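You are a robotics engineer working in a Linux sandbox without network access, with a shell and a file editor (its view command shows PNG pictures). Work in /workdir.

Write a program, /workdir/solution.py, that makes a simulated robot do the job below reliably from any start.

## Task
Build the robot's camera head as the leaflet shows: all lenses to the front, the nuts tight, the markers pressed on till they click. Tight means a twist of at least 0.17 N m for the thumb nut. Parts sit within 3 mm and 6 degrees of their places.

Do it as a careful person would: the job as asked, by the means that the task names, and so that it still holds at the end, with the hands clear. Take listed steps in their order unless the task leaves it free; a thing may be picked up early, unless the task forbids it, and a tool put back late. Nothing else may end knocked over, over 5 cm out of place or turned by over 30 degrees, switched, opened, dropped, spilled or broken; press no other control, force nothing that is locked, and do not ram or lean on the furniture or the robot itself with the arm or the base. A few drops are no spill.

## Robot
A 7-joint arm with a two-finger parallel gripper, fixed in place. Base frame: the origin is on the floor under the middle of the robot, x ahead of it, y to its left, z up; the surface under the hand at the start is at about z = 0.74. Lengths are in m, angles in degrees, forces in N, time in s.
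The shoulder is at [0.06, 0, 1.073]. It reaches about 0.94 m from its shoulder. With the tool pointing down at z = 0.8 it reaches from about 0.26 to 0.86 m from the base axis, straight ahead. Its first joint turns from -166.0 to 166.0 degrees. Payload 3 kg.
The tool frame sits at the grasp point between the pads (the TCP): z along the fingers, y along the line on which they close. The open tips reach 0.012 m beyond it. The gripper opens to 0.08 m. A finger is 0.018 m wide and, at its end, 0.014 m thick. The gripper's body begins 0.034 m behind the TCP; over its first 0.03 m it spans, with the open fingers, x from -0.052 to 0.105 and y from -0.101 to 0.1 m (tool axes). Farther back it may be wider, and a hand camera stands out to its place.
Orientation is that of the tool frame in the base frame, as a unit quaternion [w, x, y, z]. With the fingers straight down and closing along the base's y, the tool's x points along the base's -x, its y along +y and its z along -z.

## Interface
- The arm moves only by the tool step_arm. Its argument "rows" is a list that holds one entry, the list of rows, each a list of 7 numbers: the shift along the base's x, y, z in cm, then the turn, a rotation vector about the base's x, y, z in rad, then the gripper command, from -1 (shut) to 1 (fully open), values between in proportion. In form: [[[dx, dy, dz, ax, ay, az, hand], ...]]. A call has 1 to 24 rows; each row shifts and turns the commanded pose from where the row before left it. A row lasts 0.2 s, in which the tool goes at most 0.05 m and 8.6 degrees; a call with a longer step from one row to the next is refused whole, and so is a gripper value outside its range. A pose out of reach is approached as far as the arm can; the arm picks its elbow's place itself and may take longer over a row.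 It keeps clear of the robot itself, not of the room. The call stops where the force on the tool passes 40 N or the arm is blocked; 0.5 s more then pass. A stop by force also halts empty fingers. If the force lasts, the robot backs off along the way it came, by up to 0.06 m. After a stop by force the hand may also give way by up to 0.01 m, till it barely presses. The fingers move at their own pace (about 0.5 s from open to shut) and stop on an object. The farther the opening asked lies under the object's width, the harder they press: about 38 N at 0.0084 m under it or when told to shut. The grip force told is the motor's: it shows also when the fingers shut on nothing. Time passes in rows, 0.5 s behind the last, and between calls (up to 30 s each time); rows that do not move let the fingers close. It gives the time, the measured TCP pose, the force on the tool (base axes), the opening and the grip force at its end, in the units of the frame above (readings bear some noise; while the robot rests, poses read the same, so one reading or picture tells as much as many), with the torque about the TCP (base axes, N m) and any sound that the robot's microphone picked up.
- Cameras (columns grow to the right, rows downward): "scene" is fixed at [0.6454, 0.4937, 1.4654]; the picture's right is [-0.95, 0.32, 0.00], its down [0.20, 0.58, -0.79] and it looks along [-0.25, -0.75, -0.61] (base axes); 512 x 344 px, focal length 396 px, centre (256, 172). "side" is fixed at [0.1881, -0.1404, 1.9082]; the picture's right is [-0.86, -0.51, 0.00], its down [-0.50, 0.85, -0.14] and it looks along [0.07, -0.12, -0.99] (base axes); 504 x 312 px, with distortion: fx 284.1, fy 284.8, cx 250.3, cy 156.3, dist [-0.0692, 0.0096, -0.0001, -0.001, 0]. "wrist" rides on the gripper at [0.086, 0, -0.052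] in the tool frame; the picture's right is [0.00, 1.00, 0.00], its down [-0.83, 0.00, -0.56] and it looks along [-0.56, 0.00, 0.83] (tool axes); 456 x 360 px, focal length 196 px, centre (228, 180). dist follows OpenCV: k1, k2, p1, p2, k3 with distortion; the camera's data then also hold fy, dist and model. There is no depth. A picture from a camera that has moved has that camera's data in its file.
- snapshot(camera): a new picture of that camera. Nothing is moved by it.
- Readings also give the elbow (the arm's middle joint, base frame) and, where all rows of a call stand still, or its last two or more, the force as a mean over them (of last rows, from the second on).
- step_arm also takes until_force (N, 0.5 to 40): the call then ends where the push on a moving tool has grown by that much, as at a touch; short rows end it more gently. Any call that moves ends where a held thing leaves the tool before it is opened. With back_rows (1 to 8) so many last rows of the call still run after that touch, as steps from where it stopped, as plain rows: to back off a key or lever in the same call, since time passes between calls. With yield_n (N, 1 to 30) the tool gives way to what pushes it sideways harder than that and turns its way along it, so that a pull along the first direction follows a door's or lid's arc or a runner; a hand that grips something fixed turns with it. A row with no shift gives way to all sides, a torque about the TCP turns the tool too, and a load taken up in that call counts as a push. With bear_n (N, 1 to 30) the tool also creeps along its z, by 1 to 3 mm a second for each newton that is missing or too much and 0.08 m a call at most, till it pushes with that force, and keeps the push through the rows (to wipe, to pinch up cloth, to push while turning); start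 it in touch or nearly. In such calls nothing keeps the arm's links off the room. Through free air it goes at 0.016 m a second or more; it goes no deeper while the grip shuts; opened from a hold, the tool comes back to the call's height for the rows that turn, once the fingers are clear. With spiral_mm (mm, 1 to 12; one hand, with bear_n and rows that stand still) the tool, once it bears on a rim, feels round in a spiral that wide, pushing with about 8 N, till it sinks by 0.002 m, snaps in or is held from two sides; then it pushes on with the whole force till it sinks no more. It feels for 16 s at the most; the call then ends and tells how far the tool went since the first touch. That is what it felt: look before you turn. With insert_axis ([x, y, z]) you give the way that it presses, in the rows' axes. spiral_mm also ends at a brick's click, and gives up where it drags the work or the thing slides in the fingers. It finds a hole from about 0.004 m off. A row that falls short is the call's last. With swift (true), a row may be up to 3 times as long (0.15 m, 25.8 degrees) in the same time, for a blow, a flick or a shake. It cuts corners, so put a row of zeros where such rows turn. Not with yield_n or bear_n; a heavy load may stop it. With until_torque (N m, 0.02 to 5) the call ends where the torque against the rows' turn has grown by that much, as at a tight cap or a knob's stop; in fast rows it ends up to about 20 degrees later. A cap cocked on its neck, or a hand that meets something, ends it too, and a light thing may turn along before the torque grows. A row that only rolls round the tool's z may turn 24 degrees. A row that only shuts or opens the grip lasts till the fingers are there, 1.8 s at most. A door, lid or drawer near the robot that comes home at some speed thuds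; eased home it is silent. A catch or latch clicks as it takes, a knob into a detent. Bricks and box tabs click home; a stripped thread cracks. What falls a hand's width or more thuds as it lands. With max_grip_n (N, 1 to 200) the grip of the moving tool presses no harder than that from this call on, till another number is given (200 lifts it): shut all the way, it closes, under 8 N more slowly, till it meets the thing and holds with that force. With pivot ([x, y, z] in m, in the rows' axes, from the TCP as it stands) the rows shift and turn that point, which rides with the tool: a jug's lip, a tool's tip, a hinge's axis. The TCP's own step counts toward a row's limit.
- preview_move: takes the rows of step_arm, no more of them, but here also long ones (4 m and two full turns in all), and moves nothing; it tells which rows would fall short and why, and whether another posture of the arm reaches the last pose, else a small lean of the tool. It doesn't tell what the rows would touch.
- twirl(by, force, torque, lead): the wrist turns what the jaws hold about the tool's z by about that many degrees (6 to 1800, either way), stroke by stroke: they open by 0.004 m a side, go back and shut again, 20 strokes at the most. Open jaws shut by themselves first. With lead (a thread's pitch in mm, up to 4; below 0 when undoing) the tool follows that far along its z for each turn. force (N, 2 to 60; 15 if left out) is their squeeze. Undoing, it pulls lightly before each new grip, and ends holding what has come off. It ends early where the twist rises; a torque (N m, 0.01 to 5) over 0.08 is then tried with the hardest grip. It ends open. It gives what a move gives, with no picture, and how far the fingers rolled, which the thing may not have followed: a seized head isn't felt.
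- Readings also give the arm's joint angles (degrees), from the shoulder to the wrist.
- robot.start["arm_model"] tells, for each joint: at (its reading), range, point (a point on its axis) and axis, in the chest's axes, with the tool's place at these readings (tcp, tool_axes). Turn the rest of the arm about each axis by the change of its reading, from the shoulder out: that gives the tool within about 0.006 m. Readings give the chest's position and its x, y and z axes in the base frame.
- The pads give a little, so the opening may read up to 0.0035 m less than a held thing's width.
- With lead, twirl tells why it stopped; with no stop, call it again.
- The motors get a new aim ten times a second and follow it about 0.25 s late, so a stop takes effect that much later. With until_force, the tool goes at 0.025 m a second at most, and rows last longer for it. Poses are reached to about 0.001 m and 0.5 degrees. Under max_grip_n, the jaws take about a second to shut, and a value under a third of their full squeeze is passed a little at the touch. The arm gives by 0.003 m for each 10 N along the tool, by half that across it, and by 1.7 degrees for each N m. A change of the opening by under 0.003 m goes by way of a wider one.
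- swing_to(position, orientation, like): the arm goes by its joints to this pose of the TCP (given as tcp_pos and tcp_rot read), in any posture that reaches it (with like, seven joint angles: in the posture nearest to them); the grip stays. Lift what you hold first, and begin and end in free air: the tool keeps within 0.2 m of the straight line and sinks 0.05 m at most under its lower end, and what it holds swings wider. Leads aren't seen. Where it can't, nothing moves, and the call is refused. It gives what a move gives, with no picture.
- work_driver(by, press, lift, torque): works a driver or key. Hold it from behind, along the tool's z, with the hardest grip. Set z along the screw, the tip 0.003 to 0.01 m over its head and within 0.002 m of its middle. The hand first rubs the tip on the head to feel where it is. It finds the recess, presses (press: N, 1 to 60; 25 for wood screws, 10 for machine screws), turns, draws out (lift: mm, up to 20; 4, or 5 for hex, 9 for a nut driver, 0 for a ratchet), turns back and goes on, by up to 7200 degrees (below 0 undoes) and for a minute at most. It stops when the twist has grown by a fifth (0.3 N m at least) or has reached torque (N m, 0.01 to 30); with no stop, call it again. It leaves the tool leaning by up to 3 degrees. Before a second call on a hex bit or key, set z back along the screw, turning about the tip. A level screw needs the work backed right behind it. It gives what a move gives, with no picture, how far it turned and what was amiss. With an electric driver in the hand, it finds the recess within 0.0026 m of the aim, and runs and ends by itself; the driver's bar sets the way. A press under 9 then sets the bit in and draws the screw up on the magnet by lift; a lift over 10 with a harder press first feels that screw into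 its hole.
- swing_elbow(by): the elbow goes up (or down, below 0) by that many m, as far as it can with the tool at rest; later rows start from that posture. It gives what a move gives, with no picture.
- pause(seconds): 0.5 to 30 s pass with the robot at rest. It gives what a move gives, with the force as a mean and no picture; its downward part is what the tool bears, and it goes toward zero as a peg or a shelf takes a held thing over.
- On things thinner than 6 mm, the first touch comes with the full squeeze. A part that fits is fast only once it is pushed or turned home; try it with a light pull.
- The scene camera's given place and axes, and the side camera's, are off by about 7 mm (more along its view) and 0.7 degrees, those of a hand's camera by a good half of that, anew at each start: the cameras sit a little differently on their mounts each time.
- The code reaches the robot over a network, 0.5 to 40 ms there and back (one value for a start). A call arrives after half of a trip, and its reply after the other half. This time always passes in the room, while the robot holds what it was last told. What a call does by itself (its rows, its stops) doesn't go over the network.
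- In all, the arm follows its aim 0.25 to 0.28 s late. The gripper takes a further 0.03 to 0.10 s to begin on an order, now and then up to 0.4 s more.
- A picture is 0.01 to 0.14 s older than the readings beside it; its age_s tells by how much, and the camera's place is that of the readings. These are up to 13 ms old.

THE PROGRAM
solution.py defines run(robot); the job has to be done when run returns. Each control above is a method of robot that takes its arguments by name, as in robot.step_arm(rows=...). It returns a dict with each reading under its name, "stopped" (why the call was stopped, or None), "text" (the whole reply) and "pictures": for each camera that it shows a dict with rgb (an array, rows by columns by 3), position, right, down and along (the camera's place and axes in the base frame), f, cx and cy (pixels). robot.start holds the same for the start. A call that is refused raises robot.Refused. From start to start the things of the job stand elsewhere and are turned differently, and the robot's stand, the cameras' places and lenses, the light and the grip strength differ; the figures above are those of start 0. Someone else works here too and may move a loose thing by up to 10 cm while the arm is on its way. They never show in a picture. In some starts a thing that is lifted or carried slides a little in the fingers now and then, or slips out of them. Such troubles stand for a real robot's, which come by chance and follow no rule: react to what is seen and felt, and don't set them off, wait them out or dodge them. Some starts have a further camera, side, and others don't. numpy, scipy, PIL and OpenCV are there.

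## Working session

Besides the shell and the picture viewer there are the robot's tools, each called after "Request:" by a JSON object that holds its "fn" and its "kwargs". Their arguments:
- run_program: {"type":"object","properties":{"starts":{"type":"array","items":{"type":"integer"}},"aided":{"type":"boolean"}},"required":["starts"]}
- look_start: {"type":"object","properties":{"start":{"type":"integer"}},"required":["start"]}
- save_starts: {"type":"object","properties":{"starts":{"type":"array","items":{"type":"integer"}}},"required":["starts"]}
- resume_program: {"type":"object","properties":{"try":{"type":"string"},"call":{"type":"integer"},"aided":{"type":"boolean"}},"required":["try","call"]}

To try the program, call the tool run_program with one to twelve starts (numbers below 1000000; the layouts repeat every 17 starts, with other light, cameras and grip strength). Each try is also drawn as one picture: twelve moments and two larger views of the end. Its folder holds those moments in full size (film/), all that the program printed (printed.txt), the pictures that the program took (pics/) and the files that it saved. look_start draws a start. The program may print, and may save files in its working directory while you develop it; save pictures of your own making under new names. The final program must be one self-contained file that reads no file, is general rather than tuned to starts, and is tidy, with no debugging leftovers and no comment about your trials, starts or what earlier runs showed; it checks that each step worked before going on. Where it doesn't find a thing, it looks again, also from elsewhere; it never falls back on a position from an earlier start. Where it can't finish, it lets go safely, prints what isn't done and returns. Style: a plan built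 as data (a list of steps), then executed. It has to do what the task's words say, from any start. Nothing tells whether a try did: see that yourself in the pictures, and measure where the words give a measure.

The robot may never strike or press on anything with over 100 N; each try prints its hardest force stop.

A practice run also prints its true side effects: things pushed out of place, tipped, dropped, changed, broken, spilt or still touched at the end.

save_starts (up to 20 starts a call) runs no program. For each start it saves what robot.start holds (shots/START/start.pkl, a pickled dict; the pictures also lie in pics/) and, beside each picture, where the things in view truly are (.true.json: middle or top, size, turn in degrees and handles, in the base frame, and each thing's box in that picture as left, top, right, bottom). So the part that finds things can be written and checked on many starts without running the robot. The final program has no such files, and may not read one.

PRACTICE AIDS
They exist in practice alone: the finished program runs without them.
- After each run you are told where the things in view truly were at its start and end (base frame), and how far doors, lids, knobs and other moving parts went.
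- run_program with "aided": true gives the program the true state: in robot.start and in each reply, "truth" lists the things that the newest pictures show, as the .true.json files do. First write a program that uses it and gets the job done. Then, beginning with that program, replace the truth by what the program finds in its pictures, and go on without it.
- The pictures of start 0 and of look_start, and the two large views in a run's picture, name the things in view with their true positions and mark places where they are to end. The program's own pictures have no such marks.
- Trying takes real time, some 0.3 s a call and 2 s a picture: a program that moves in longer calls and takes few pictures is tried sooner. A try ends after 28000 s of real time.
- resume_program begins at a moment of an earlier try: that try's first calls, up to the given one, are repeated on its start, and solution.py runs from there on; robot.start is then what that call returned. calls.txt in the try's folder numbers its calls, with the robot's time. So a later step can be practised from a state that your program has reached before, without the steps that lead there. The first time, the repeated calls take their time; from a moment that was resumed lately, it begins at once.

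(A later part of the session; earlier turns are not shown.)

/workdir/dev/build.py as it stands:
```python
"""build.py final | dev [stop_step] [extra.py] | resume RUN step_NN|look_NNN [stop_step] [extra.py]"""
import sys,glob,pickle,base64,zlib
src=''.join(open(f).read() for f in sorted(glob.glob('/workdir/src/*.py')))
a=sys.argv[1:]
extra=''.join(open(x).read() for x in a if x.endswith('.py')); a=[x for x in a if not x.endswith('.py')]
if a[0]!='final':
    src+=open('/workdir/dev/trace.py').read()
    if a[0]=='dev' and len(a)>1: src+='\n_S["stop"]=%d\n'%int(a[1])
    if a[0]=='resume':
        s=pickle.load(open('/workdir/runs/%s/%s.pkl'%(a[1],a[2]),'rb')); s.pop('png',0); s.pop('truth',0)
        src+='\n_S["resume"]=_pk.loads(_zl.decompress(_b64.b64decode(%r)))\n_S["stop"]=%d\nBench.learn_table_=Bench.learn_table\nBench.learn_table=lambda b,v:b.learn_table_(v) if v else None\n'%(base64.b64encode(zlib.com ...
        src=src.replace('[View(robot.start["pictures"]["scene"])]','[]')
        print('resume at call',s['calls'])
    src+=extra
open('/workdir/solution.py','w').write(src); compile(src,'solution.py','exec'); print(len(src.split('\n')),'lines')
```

```bash
cd /workdir && cat src/h_job.py
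```

```text
# ---------------------------------------------------------------- the work

SWEEPS = [((0.36, 0.62), 1.05), ((0.5, 0.3), 1.08), ((0.68, 0.42), 1.07)]
SUNK, CATCH = 2.4, 4.0
TIGHT = 0.215


class Worker:
    """Finds, takes and fits the parts."""

    def __init__(self, robot):
        self.arm = Arm(robot)
        self.bench = Bench(self.arm)
        self.bench.learn_table([View(robot.start["pictures"]["scene"])])
        self.sweeps, self.overviews, self.checked = itertools.cycle(SWEEPS), [], []
        self.held = self.pinch = None

    def done(self):
        """The names of the steps whose work still stands."""
        return self.checked + [name for thing in self.bench.things for name in thing.steps]

    # ---- getting about

    def boxes(self):
        """The hand and what it holds."""
        boxes = hand_boxes(max(self.arm.width, self.arm.opening))
        if self.held:
            corners = apply(self.held.local, self.held.kind.model.corners) / MM
            boxes = np.vstack([boxes, [np.c_[corners.min(0), corners.max(0)]]])
        return boxes

    def glide(self, goal):
        """Goes straight to a pose near the work, feeling for anything in the way."""
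        if not self.arm.move(goal, until_force=8):
            raise Mishap("the hand met something on its way")

    def travel(self, *goals):
        """Goes to the first pose to which it finds a way: straight if that is short and clear, else over everything."""
        arm, room, boxes = self.arm, self.bench.room(), self.boxes()
        for goal in goals:
            need = min(room.clearance(pose, boxes, 12.0) for pose in (arm.pose, goal)) - 2
            near = np.linalg.norm((goal - arm.pose)[:2, 3]) < 40 * MM and apart(goal, arm.pose)[1] < 12
            if near and passable(straight(arm.pose, goal, 10 * MM), boxes, room, need):
                break
            path = plan_way(arm.pose, goal, boxes, room, self.bench.tallest() + 16 * MM)
            if path is not None:
                self.cross(path, boxes, room)
                break
        else:
            self.bench.shunned += goals[:1]
            raise Mishap("there is no clear way")
        if max(apart(arm.pose, goal)) > 2:
            self.glide(goal)

    def cross(self, path, boxes, room):
        """Rises to a path of postures and follows it: in swings where these are clear too, else row by row."""
        arm, top = self.arm, reached(path[0])
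        if apart(arm.pose, top)[0] > 2 and not arm.move(top, 15 * MM):
            raise Mishap("the hand was stopped as it rose")
        for stretch in legs(path):
            way = swing_path(arm.joints, stretch[-1])
            if not (passable(map(reached, way), boxes, room, 9.0) and all(arm.swing(leg[-1]) for leg in legs(way))):
                arm.aim = arm.pose
                corners = itertools.pairwise([arm.pose, *map(reached, stretch)])
                if not arm.follow([pose for a, b in corners for pose in straight(a, b)]):
                    raise Mishap("the hand was stopped on its way")

    def stand_clear(self):
        bearing = np.clip(azimuth(self.arm.pose[:3, 3]), -90, 90)
        self.travel(*(tool_pose(polar(r, bearing, z), bearing) for r, z in ((0.42, 1.06), (0.36, 1.12), (0.5, 1.15))))

    def view_of(self, point, bearing, tilt, distance, screens=()):
        """Goes where the camera sees the point well and takes a picture."""
        poses = vantages(point, bearing, tilt, distance, self.boxes(), self.bench.room(), screens)
        self.travel(*itertools.islice(poses, 12))
        return self.bench.look()

    def sweep(self):
        """Pictures of the table from high arcs round the robot, other ones each time."""
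        arm, bench, views = self.arm, self.bench, []
        if arm.pose[2, 3] < 1.02:
            self.stand_clear()
        rings, z = next(self.sweeps)
        for ring in rings:
            inside = [a for a in range(-160, 161, 2)
                      if bench.inside_table(polar(max(ring, 0.6), a, 0)) > 0.13] or [-30, 30]
            bearings = np.linspace(inside[0], inside[-1], 2 + (inside[-1] - inside[0]) // 22)
            here = azimuth(arm.pose[:3, 3])
            for bearing in bearings[::1 if abs(here - bearings[0]) < abs(here - bearings[-1]) else -1]:
                joints, strain = posture(tool_pose(polar(ring, bearing, z), bearing, -15))
                if strain < 4 and arm.swing(joints):
                    views.append(bench.look())
        bench.learn_table(views)
        return views

    # ---- getting to know the table

    def find_base(self, step):
        """Finds the base and uses it to learn the camera's exact place and the table's height."""
        bench, far = self.bench, self.sweep()
        bench.learn_colours(far)
        bench.things = []
        if bench.take_stock([LEAFLET, BASE], bench.balanced(far), 0.15):
            raise Mishap("the base or the leaflet is not to be seen")
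        base, = bench.all(BASE)
        near = [self.view_of(base.middle, azimuth(base.middle) + aside, tilt, 200)
                for aside, tilt in ((-60, 48), (0, -8), (60, 22), (120, 48), (180, 22), (240, -8))]
        if not (bench.calibrate(base, near, far)
                and bench.calibrate(base, near, far, self.feel_deck(base) - DECK * MM)):
            raise Mishap("the views of the base do not agree")
        bench.things, self.overviews = [base], bench.balanced(far + near)
        self.checked.append(step.name)

    def feel_deck(self, base):
        """The height of the base's deck, as the fingertips feel it."""
        arm = self.arm
        arm.grip(4)
        above = plumb(apply(base.pose, np.array([0, 25, DECK + TIPS + 8]) * MM), 4, self.bench.room())
        self.travel(above)
        missed = arm.follow([shifted(above, -z * MM * UP) for z in range(1, 17)], until_force=2)
        height = arm.pose[2, 3] - TIPS * MM
        arm.move(shifted(above, 20 * MM * UP))
        if missed:
            raise Mishap("the base is not where it seemed to be")
        return height

    def find_parts(self, step):
        """Takes stock of all that the plan needs. A further try has new views and also looks for fallen parts."""
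        bench, views, self.overviews = self.bench, self.overviews, []
        parts = [other.kind for other in PLAN if other.action == "fit" and other.kind is not TOP_PLATE]
        wanted = [LEAFLET, BASE, TRAY, PLATE_ON_STAND, *parts]
        missing = bench.take_stock(wanted, views or self.sweep(), tumbled=not views)
        if missing:
            raise Mishap("not found: " + ", ".join(kind.name for kind in missing))
        both, = bench.all(PLATE_ON_STAND)
        bench.things.remove(both)
        bench.things += [Thing(STAND, both.pose), Thing(TOP_PLATE, both.pose @ at(z=RAILS))]
        self.checked.append(step.name)

    def examine(self, thing):
        """Looks at a part from its sides till it is clear how it lies and which side is its front."""
        bench, views = self.bench, []
        screens = [other for other in bench.present(thing) if other.kind.big and thing.tumbled]
        front = heading(spot_under(thing.kind, thing.pose)) + 90
        front += 180 * (abs(wrap(front - azimuth(thing.middle))) > 90)
        for aside in (-45, 45, 135, -135) if thing.tumbled else (0, 180, 90, -90):
            tilt = 40 if thing.tumbled or thing.kind is SENSOR else 15
            views.append(self.view_of(thing.middle, front + aside, tilt, 110 + 600 * thing.kind.model.radius, screens))
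            if not thing.tumbled and not bench.follow(thing, views[-1]):
                views = views[-1:]
            best, *others = bench.ways(thing, views, ASKEW if thing.tumbled else FLAT)
            thing.shift(best.pose)
            if len(views) > 2 * thing.tumbled and all(best.evidence > other.evidence + CLEAR_LEAD for other in others):
                break
        doubtful = thing.tumbled and (best.evidence < CLEAR_LEAD or bench.taken(thing.kind, best.pose, thing))
        thing.examined = best.quality > SURE and not doubtful
        thing.lost = not thing.examined
        if thing.lost:
            raise Mishap(f"the {thing.kind.name} can't be made out")
        if thing.tumbled:
            bench.review(views, thing)

    def surveys(self, thing):
        """Ever wider looks for a thing, each as views, their middle and their reach. Some go under the base's deck."""
        bench = self.bench
        middle = np.r_[thing.middle[:2], bench.table]
        for half in (0.16, 0.3):
            yield [self.view_of(middle, azimuth(middle) + aside, 15, 150 + 700 * half)
                   for aside in (-100, 0, 100)], middle, half
        for base, x in itertools.product(bench.all(BASE) * (not thing.kind.big), (-95, 95)):
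            nook, inward = apply(base.pose, np.array([x, 0, 0]) * MM), heading(base.pose) + 180 * (x > 0)
            yield [self.view_of(nook + 8 * MM * UP, inward + aside, 60, 150, [base])
                   for aside in (-70, 0, 70)], nook, 0.08
        yield self.sweep(), middle, 0.9

    def seek(self, thing):
        """Looks for a lost thing round the place where it was, then all over the table."""
        bench, last, refuted = self.bench, thing.pose, []
        for views, middle, half in self.surveys(thing):
            found = bench.strays(thing, views, middle, half) if thing.tumbled and half < 0.5 else []
            for sighting in sorted(found + bench.find(thing, views, middle, half), key=lambda way: -way.quality)[:4]:
                if sighting.quality > 0.6 * SURE and all(apart(sighting.pose, pose)[0] > 30 for pose in refuted):
                    thing.shift(sighting.pose)
                    thing.lost = False
                    with contextlib.suppress(Mishap):
                        return self.examine(thing)
                    thing.shift(last)
                    thing.lost = True
                    refuted.append(sighting.pose)
            thing.tumbled |= not thing.kind.big
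        raise Mishap(f"the {thing.kind.name} is nowhere to be seen")

    def seek_the_lost(self):
        for thing in self.bench.things * 2:
            if thing.lost:
                self.seek(thing)

    # ---- taking and setting down

    def choose(self, kind, seat):
        """The loose part of this kind that has fallen, or else the one that is easiest to bring to the seat."""
        def effort(thing):
            return -1 if thing.tumbled else plan_direct(kind, thing.pose, seat, self.bench.room(thing)).cost

        return min((thing for thing in self.bench.all(kind) if not thing.seated), key=effort)

    def make_out(self, thing):
        """Makes sure of how a part lies, where that is in doubt."""
        if not thing.examined and (thing.tumbled or len(thing.kind.lookalikes) > 1):
            self.examine(thing)
        self.seek_the_lost()

    def fetch(self, thing, seat, tilt):
        """Takes a part in a grasp that suits the seat. Returns the one of all like poses in which it is to go there."""
        bench, kind = self.bench, thing.kind
        for _ in range(6):
            self.make_out(thing)
            spots = bench.free_spots(thing, kind.model.radius)
            route = plan_next(kind, thing.pose, seat @ tilt, bench.room(thing), spots)
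            if route.cost == np.inf:
                self.nudge(thing, seat)
                raise Mishap(f"there was no way to grip the {kind.name}")
            if self.pick(thing, route):
                if route.final:
                    return route.place.pose
                self.set_down(route.place.pose)
        raise Mishap(f"the {kind.name} does not come to lie as it should")

    def nudge(self, thing, seat):
        """Pushes a part into its seat if it is nearly there, else to where there is more room, else the base off it."""
        bench, kind = self.bench, thing.kind
        base, = bench.all(BASE)
        nearly = within(kind, thing.pose, seat, 10, 20)
        home = [(apply(seat, kind.body) - apply(thing.pose, kind.body)) * [1, 1, 0]] if nearly else []
        thing.come_loose(thing.pose)
        if not (self.push(thing, home, 5) or self.push(thing, bench.free_shifts(thing), 5)):
            self.push(base, bench.shifts_off(base, thing), 28, 8)

    def push(self, thing, shifts, force, tries=1):
        """Gives the thing one of the shifts with the fingertips, with this force at most. Tells if there was a way."""
        arm, bench, whole = self.arm, self.bench, self.bench.whole(thing)
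        cost, start, end = plan_push(whole, shifts, bench.room(*whole))
        if cost < np.inf:
            arm.grip(SHUT)
            self.travel(shifted(start, HOVER * MM * UP))
            bench.shunned.append(start)
            self.glide(start)
            for _ in range(tries):
                if arm.move(end, MM, until_force=force):
                    break
            arm.move(shifted(arm.pose, -4 * MM * unit((end - start)[:3, 3])))
            thing.shift(shifted(thing.pose, (arm.pose - start)[:3, 3] * [1, 1, 0]))
            arm.move(shifted(arm.pose, HOVER * MM * UP), 6 * MM)
            if thing.kind.big:
                bench.follow(thing, self.view_of(thing.middle, azimuth(thing.middle), 15, 220))
        return cost < np.inf

    def pick(self, thing, route):
        """Grips and lifts the thing, unless a last look shows that something has moved."""
        arm, bench = self.arm, self.bench
        thing.put(route.pick.pose)
        grasp, line = inverse(thing.pose) @ route.pick.tool, way_out(thing.pose)
        arm.opening = route.pick.opening
        self.travel(shifted(route.pick.tool, HOVER * MM * line))
        if abs(arm.width - arm.opening) > 2:
            arm.grip(arm.opening)
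        view = bench.look()
        try:
            if not bench.follow(thing, view) or bench.notice(view, thing):
                return False
            thing.examined, tool = False, thing.pose @ grasp
            self.glide(shifted(tool, 25 * MM * line))
            self.glide(tool)
            arm.grip(0)
            widest = route.grasp.width + 3 if route.final else route.pick.opening - 4
            if not route.grasp.width - 5 < arm.width < widest:
                raise Mishap(f"the fingers missed the {thing.kind.name}")
        except Mishap:
            bench.shunned.append(thing.pose @ grasp)
            if not thing.lost:
                thing.come_loose(thing.pose)
            raise
        view = bench.look()
        guesses = [thing.pose] + [arm.pose @ inverse(route.grasp.tool)] * (not route.final)
        seen = max((bench.match(thing.kind, guess, [view], thing) for guess in guesses), key=lambda way: way.quality)
        thing.put(seen.pose if seen.quality > SURE else guesses[-1], arm)
        self.held, self.pinch = thing, route.grasp.middle
        arm.move(shifted(arm.pose, HOVER * MM * line), 10 * MM)
        return True

    def check_hold(self, view):
        """Finds out how the held part has slid between the pads or swung on them. Tells whether it has stayed put."""
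        thing, closing = self.held, self.arm.pose[:3, 1]
< truncated lines 296-326 >
..., 3] / MM

    def let_go(self, pose, host=None):
        """Opens the fingers and draws them back from the part, which is then taken to have this pose."""
        thing, self.held = self.held, None
        line = way_out(thing.pose)
        thing.put(pose, host)
        self.arm.grip(self.arm.width + 1 + RELEASE)
        self.arm.move(shifted(self.arm.aim, HOVER * MM * line), 6 * MM)

    def set_down(self, goal, anyhow=False):
        """Puts the held part on the table, or if need be on whatever it meets there."""
        kind, tool = self.held.kind, goal @ inverse(self.held.local)
        self.travel(shifted(tool, 30 * MM * UP))
        with contextlib.suppress(Mishap):
            self.check_hold(self.bench.look())
        goal = on_floor(kind, tool @ self.held.local, self.bench.table)
        spare = self.bench.room().headroom(goal @ inverse(self.held.local), hand_boxes(self.arm.width))
        if self.lower(goal, 3, min(3.0, spare - 1)) > 12 and not anyhow:
            self.bench.shunned.append(tool)
            raise Mishap(f"something lies where the {kind.name} was to be put down")
        self.let_go(settled(kind, goal, self.bench.table))

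    def put_aside(self):
        """Puts the held part on a free spot as it is, to be taken anew."""
        thing, room, boxes = self.held, self.bench.room(), self.boxes()
        spots = self.bench.free_spots(thing, min(thing.kind.model.radius, 0.04))
        for spot, yaw in itertools.product(spots, (0, 180, 90, -90, 45, -45, 135, -135)):
            turned = turn("z", azimuth(spot) + yaw - heading(self.arm.pose)) @ frame(rotation=thing.pose[:3, :3])
            goal = on_floor(thing.kind, shifted(turned, spot), self.bench.table)
            tool = shifted(goal @ inverse(thing.local), 10 * MM * UP)
            cost = posture(tool)[1] + crowding(tool, UP, self.arm.width + RELEASE, room)
            if cost < np.inf and room.gap(tool, boxes) > 8:
                self.set_down(goal, anyhow=True)
                return thing.come_loose(thing.pose)
        raise Mishap(f"there is no place to put the {thing.kind.name} down")

    # ---- the ways to fit a part

    def set_in(self, goal):
        for sunk in (SUNK / 2, SUNK):
            if self.lower(goal, 4) < sunk:
                return True
            self.arm.bear(8, spiral_mm=4)
        return self.short_of(goal) < SUNK

    def tip_in(self, goal):
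        """Stands the part on its front edge and draws that up to the rim, so that the back can sink in."""
        if not self.set_in(goal):
            return False
        arm, forward = self.arm, unit(-goal[:3, 1] * [1, 1, 0])
        arm.move(shifted(arm.pose, 1.8 * MM * UP))
        missed = arm.follow([shifted(arm.aim, k * 0.5 * MM * forward) for k in range(1, 18)], until_force=2)
        return not missed and self.lower(shifted(self.held.pose, -self.short_of(goal) * MM * UP), 4) < SUNK

    def slip_on(self, goal):
        """Slides the part down its pin with little force. With no click, a look tells whether it is on the pin."""
        arm = self.arm
        arm.clicked = False
        if self.lower(goal, 3) > CATCH:
            arm.bear(5, spiral_mm=3)
        if not arm.clicked:
            self.check_hold(self.bench.look())
        return arm.clicked or apart(self.held.pose, goal)[0] < CATCH

    def line_up(self, step, host, seat):
        """Brings the held part just over its seat on the host."""
        def entry():
            return shifted(host.pose @ seat, (step.entry + 4) * MM * UP) @ inverse(self.held.local)

        for _ in range(4):
            self.travel(shifted(entry(), 20 * MM * way_out(host.pose @ seat)) @ at(y=step.aside))
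            view = self.bench.look()
            if not self.check_hold(view):
                tool = host.pose @ seat @ inverse(self.held.local)
                if posture(tool)[1] + crowding(tool, UP, self.arm.width, self.bench.room()) == np.inf:
                    raise Mishap(f"the {step.kind.name} has slid too far in the fingers")
            elif self.bench.follow(host, view):
                break
        if step.aside:
            self.arm.move(shifted(entry(), 20 * MM * UP))
        self.glide(entry())

    def install(self, thing, step, host):
        seat = inverse(host.pose) @ self.fetch(thing, host.pose @ step.seat, step.tilt)
        for _ in range(3):
            self.line_up(step, host, seat)
            if getattr(self, step.way)(host.pose @ seat):
                return self.let_go(host.pose @ seat @ inverse(step.tilt), host.root)
            self.arm.move(shifted(self.arm.pose, (step.entry + 5) * MM * UP), 5 * MM)
        raise Mishap(f"the {step.kind.name} would not go in")

    def withstands(self, nut):
        """Grips the nut hard and turns it slowly. Tells whether it bears the twist that makes it tight."""
        arm, opening = self.arm, self.arm.width
        try:
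            arm.grip(0)
            if abs(arm.width - nut.kind.grips[0].width) > 4:
                raise Mishap("the thumb nut is not on its stud")
        except Mishap:
            nut.come_loose(nut.pose, lost=True)
            raise
        twists = [0.0]
        while len(twists) <= 20 and np.mean(twists[-2:]) < TIGHT and arm.follow([arm.aim @ turn("z", 2.5)]):
            twists.append(arm.reply["torque"][2])
        arm.grip(opening)
        return np.mean(twists[-2:]) >= TIGHT

    def misplaced(self, things, host):
        """Looks at fitted parts from three sides. Returns those that are out of place, and how they seem to lie."""
        bench, middle = self.bench, np.mean([thing.middle for thing in things], axis=0)
        distance = 190 if len(things) > 1 else 110 + 600 * things[0].kind.model.radius
        views = [self.view_of(middle, heading(host.pose) + 90 + aside, 40, distance) for aside in (-45, 45, 180)]
        bench.follow(host, views[-1])
        host.shift(bench.match(host.kind, host.pose, views, host).pose)
        seen = {thing: bench.ways(thing, views, ASKEW)[0] for thing in things}
        return {thing: best.pose for thing, best in seen.items()
                if best.quality < SURE or not within(thing.kind, best.pose, thing.pose, 2.4, 5.5)}

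    def check_seat(self, thing, host):
        """Takes a close look at a fitted part. If it is not in its place, it counts as loose again."""
        for pose in self.misplaced([thing], host).values():
            thing.come_loose(pose)
            raise Mishap(f"the {thing.kind.name} does not sit in its place")

    # ---- the steps of the plan

    def fit(self, step):
        bench = self.bench
        host, = bench.all(step.host)
        thing = self.choose(step.kind, host.pose @ step.seat @ step.tilt)
        self.make_out(thing)
        if step.way != "slip_on" and within(thing.kind, thing.pose, host.pose @ step.seat, 2, 4):
            thing.put(host.pose @ step.seat, host.root)
        else:
            self.install(thing, step, host)
        thing.steps, thing.tumbled = [step.name], False
        view = bench.look()
        bench.follow(host, view)
        seen = bench.match(thing.kind, thing.pose, [view], thing)
        if seen.quality < 0.45 or not within(thing.kind, seen.pose, thing.pose, 1.6, 3):
            self.check_seat(thing, host)

    def make_room(self, step):
        """Moves those parts to free spots that the head, once it has grown, would hem in."""
        bench = self.bench
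        base, = bench.all(BASE)
        low = bench.room(*(thing for thing in bench.things if not (thing.kind.big or thing.seated)))
        grown = Room([low.points, apply(base.pose, UPPER_DECK)], bench.table)
        for thing in [thing for kind in step.kind for thing in bench.all(kind)] * 2:
            kind, onward = thing.kind, functools.partial(plan_lift, thing.kind, room=grown)
            if onward(thing.pose).cost >= plan_lift(kind, thing.pose, low).cost + 2 * DETOUR:
                self.make_out(thing)
                spots = bench.free_spots(thing, kind.model.radius)
                route = plan_detour(kind, thing.pose, bench.room(thing), spots, onward)
                if route.cost < np.inf and self.pick(thing, route):
                    self.set_down(route.place.pose)
        self.checked.append(step.name)

    def fitted(self, step):
        """The part that sits in the step's seat, and its host."""
        host, = self.bench.all(step.host)
        return min(self.bench.all(step.kind), key=lambda thing: apart(thing.pose, host.pose @ step.seat)[0]), host

    def press(self, step):
        """Presses a marker home with the fingertips, unless it has clicked already."""
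        arm, bench = self.arm, self.bench
        marker, host = self.fitted(step)

        def crown():
            return apply(marker.pose, (marker.kind.model.corners[:, 2].max() + TIPS * MM) * UP)

        if not arm.clicked:
            arm.grip(SHUT)
            self.travel(shifted(plumb(crown(), arm.opening, bench.room(marker)), 25 * MM * UP))
            bench.follow(host, bench.look())
            self.glide(frame(crown() + 8 * MM * UP, arm.pose[:3, :3]))
            if not arm.move(shifted(arm.pose, -11 * MM * UP), 1.5 * MM, until_force=2):
                for force in (10, 18, 26):
                    if not arm.clicked:
                        arm.bear(force)
            arm.move(shifted(arm.pose, HOVER * MM * UP), 6 * MM)
        if not arm.clicked:
            marker.come_loose(marker.pose)
            raise Mishap(f"the {marker.kind.name} does not click")
        marker.steps.append(step.name)

    def tighten(self, step):
        """Runs a nut down its stud till it withstands the twist."""
        arm, bench = self.arm, self.bench
        nut, host = self.fitted(step)

        def grasp():
            return tool_pose(apply(host.pose @ step.seat, (8.5 + TIPS) * MM * UP), heading(arm.pose @ DOWN))

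        arm.opening = 34
        self.travel(shifted(plumb(grasp()[:3, 3], arm.opening, bench.room(nut)), 25 * MM * UP))
        bench.follow(host, bench.look())
        self.glide(grasp())
        for turns in range(2, 18, 2):
            stopped = arm.call("twirl", by=720, force=15, torque=1.2 * TIGHT, lead=1.0)["stopped"]
            arm.opening = arm.width
            self.glide(grasp() @ turn("z", min(0, 20 - arm.joints[6])))
            if tight := (stopped or turns >= THREAD) and self.withstands(nut):
                break
        arm.move(shifted(arm.pose, HOVER * MM * UP), 6 * MM)
        if not tight:
            raise Mishap("the thumb nut does not get tight")
        nut.put(host.pose @ step.seat, host.root)
        nut.steps.append(step.name)

    def inspect(self, step):
        host, = self.bench.all(step.host)
        for thing in self.misplaced([thing for kind in step.kind for thing in self.bench.all(kind)], host):
            self.check_seat(thing, host)
        self.checked.append(step.name)

    def withdraw(self, step):
        self.stand_clear()
        self.checked.append(step.name)

    # ---- after a mishap

    def free_hand(self):
        """Backs off and leaves the hand empty."""
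        arm, thing = self.arm, self.held
        if thing and arm.empty:
            self.held = None
            thing.come_loose(on_floor(thing.kind, thing.pose, self.bench.table), lost=True)
        if arm.opening == 0 and not self.held:
            arm.grip(arm.width + 1 + RELEASE)
        if arm.pose[2, 3] < self.bench.tallest() + 30 * MM:
            arm.move(shifted(arm.pose, 25 * MM * UP), 5 * MM, until_force=20)
        if self.held:
            self.put_aside()

    def recover(self):
        self.free_hand()
        self.seek_the_lost()


# ---------------------------------------------------------------- the plan

Step = namedtuple("Step", "name action kind host seat entry way tilt aside",
                  defaults=(None, None, None, 0.0, "set_in", np.eye(4), 0))
RIM, PIN, THREAD = 4.7, 10.0, 6.0
PATIENCE = 9
CORNERS = list(zip(("front left", "back left", "front right", "back right"), STUDS))
MARKERS = [("left", SHORT_MARKER, -18), ("right", SHORT_MARKER, 54),
           ("left", LONG_MARKER, -54), ("right", LONG_MARKER, 18)]
UPPER_PARTS = (NUT, SHORT_MARKER, LONG_MARKER, SENSOR, LAMP)
STUD_END = STUD_TOP - DECK - SPACER_HEIGHT
PLAN = [
    Step("find the base", "find_base"),
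    Step("find the parts", "find_parts"),
    Step("bring the upper parts in reach", "make_room", UPPER_PARTS),
    Step("left blue camera", "fit", BLUE_CAMERA, BASE, at(-62, -16, DECK), RIM),
    Step("orange camera", "fit", ORANGE_CAMERA, BASE, at(0, -16, DECK), RIM),
    Step("right blue camera", "fit", BLUE_CAMERA, BASE, at(62, -16, DECK), RIM),
    Step("circuit board", "fit", BOARD, BASE, at(0, 28, DECK), PIN),
    *[Step(f"{name} spacer", "fit", SPACER, BASE, at(x, y, DECK), STUD_TOP - DECK) for name, (x, y) in CORNERS],
    Step("keep the upper parts in reach", "make_room", UPPER_PARTS),
    Step("check the lower deck", "inspect", (BLUE_CAMERA, ORANGE_CAMERA, BOARD, SPACER), BASE),
    Step("top plate", "fit", TOP_PLATE, BASE, at(z=DECK + SPACER_HEIGHT), STUD_END, aside=70),
    *[step for name, (x, y) in CORNERS for step in (
        Step(f"{name} thumb nut", "fit", NUT, TOP_PLATE, at(x, y, PLATE + THREAD), STUD_END - PLATE - THREAD),
        Step(f"tighten the {name} thumb nut", "tighten", NUT, TOP_PLATE, at(x, y, PLATE)))],
    *[step for name, kind, x in MARKERS for step in (
        Step(f"{name} {kind.name}", "fit", kind, TOP_PLATE, at(x, 18, PLATE), PIN, "slip_on"),
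        Step(f"press the {name} {kind.name} home", "press", kind, TOP_PLATE, at(x, 18, PLATE)))],
    # The sensor goes in tipped forward on its front edge, so that the hand passes the long markers.
    Step("depth sensor", "fit", SENSOR, TOP_PLATE, at(0, -11, PLATE), RIM, "tip_in",
         at(y=-8) @ turn("x", 26) @ at(y=12)),
    Step("left lamp", "fit", LAMP, TOP_PLATE, at(-84, 0, PLATE), RIM),
    Step("right lamp", "fit", LAMP, TOP_PLATE, at(84, 0, PLATE), RIM),
    Step("check the upper deck", "inspect", (SHORT_MARKER, LONG_MARKER, SENSOR, LAMP), TOP_PLATE),
    Step("take the hand away", "withdraw"),
]


def run(robot):
    worker, setbacks, troubled = Worker(robot), Counter(), False

    def open_steps():
        return [step for step in PLAN if step.name not in worker.done()]

    while open_steps() and max(setbacks.values(), default=0) < PATIENCE:
        step = open_steps()[0]
        try:
            if troubled:
                worker.recover()
            getattr(worker, step.action)(step)
            troubled = False
            print("done:", step.name)
        except Exception as mishap:
            troubled = True
            setbacks[step.name] += 1
            print(f"setback at {step.name}: {mishap}")
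    if open_steps():
        for last_act in (worker.free_hand, worker.free_hand, worker.stand_clear):
                last_act()
        print("NOT DONE:", ", ".join(step.name for step in open_steps()))
```

```bash
cd /workdir && python dev/build.py dev && wc -l solution.py
```

```text
2501 lines
2500 solution.py
```

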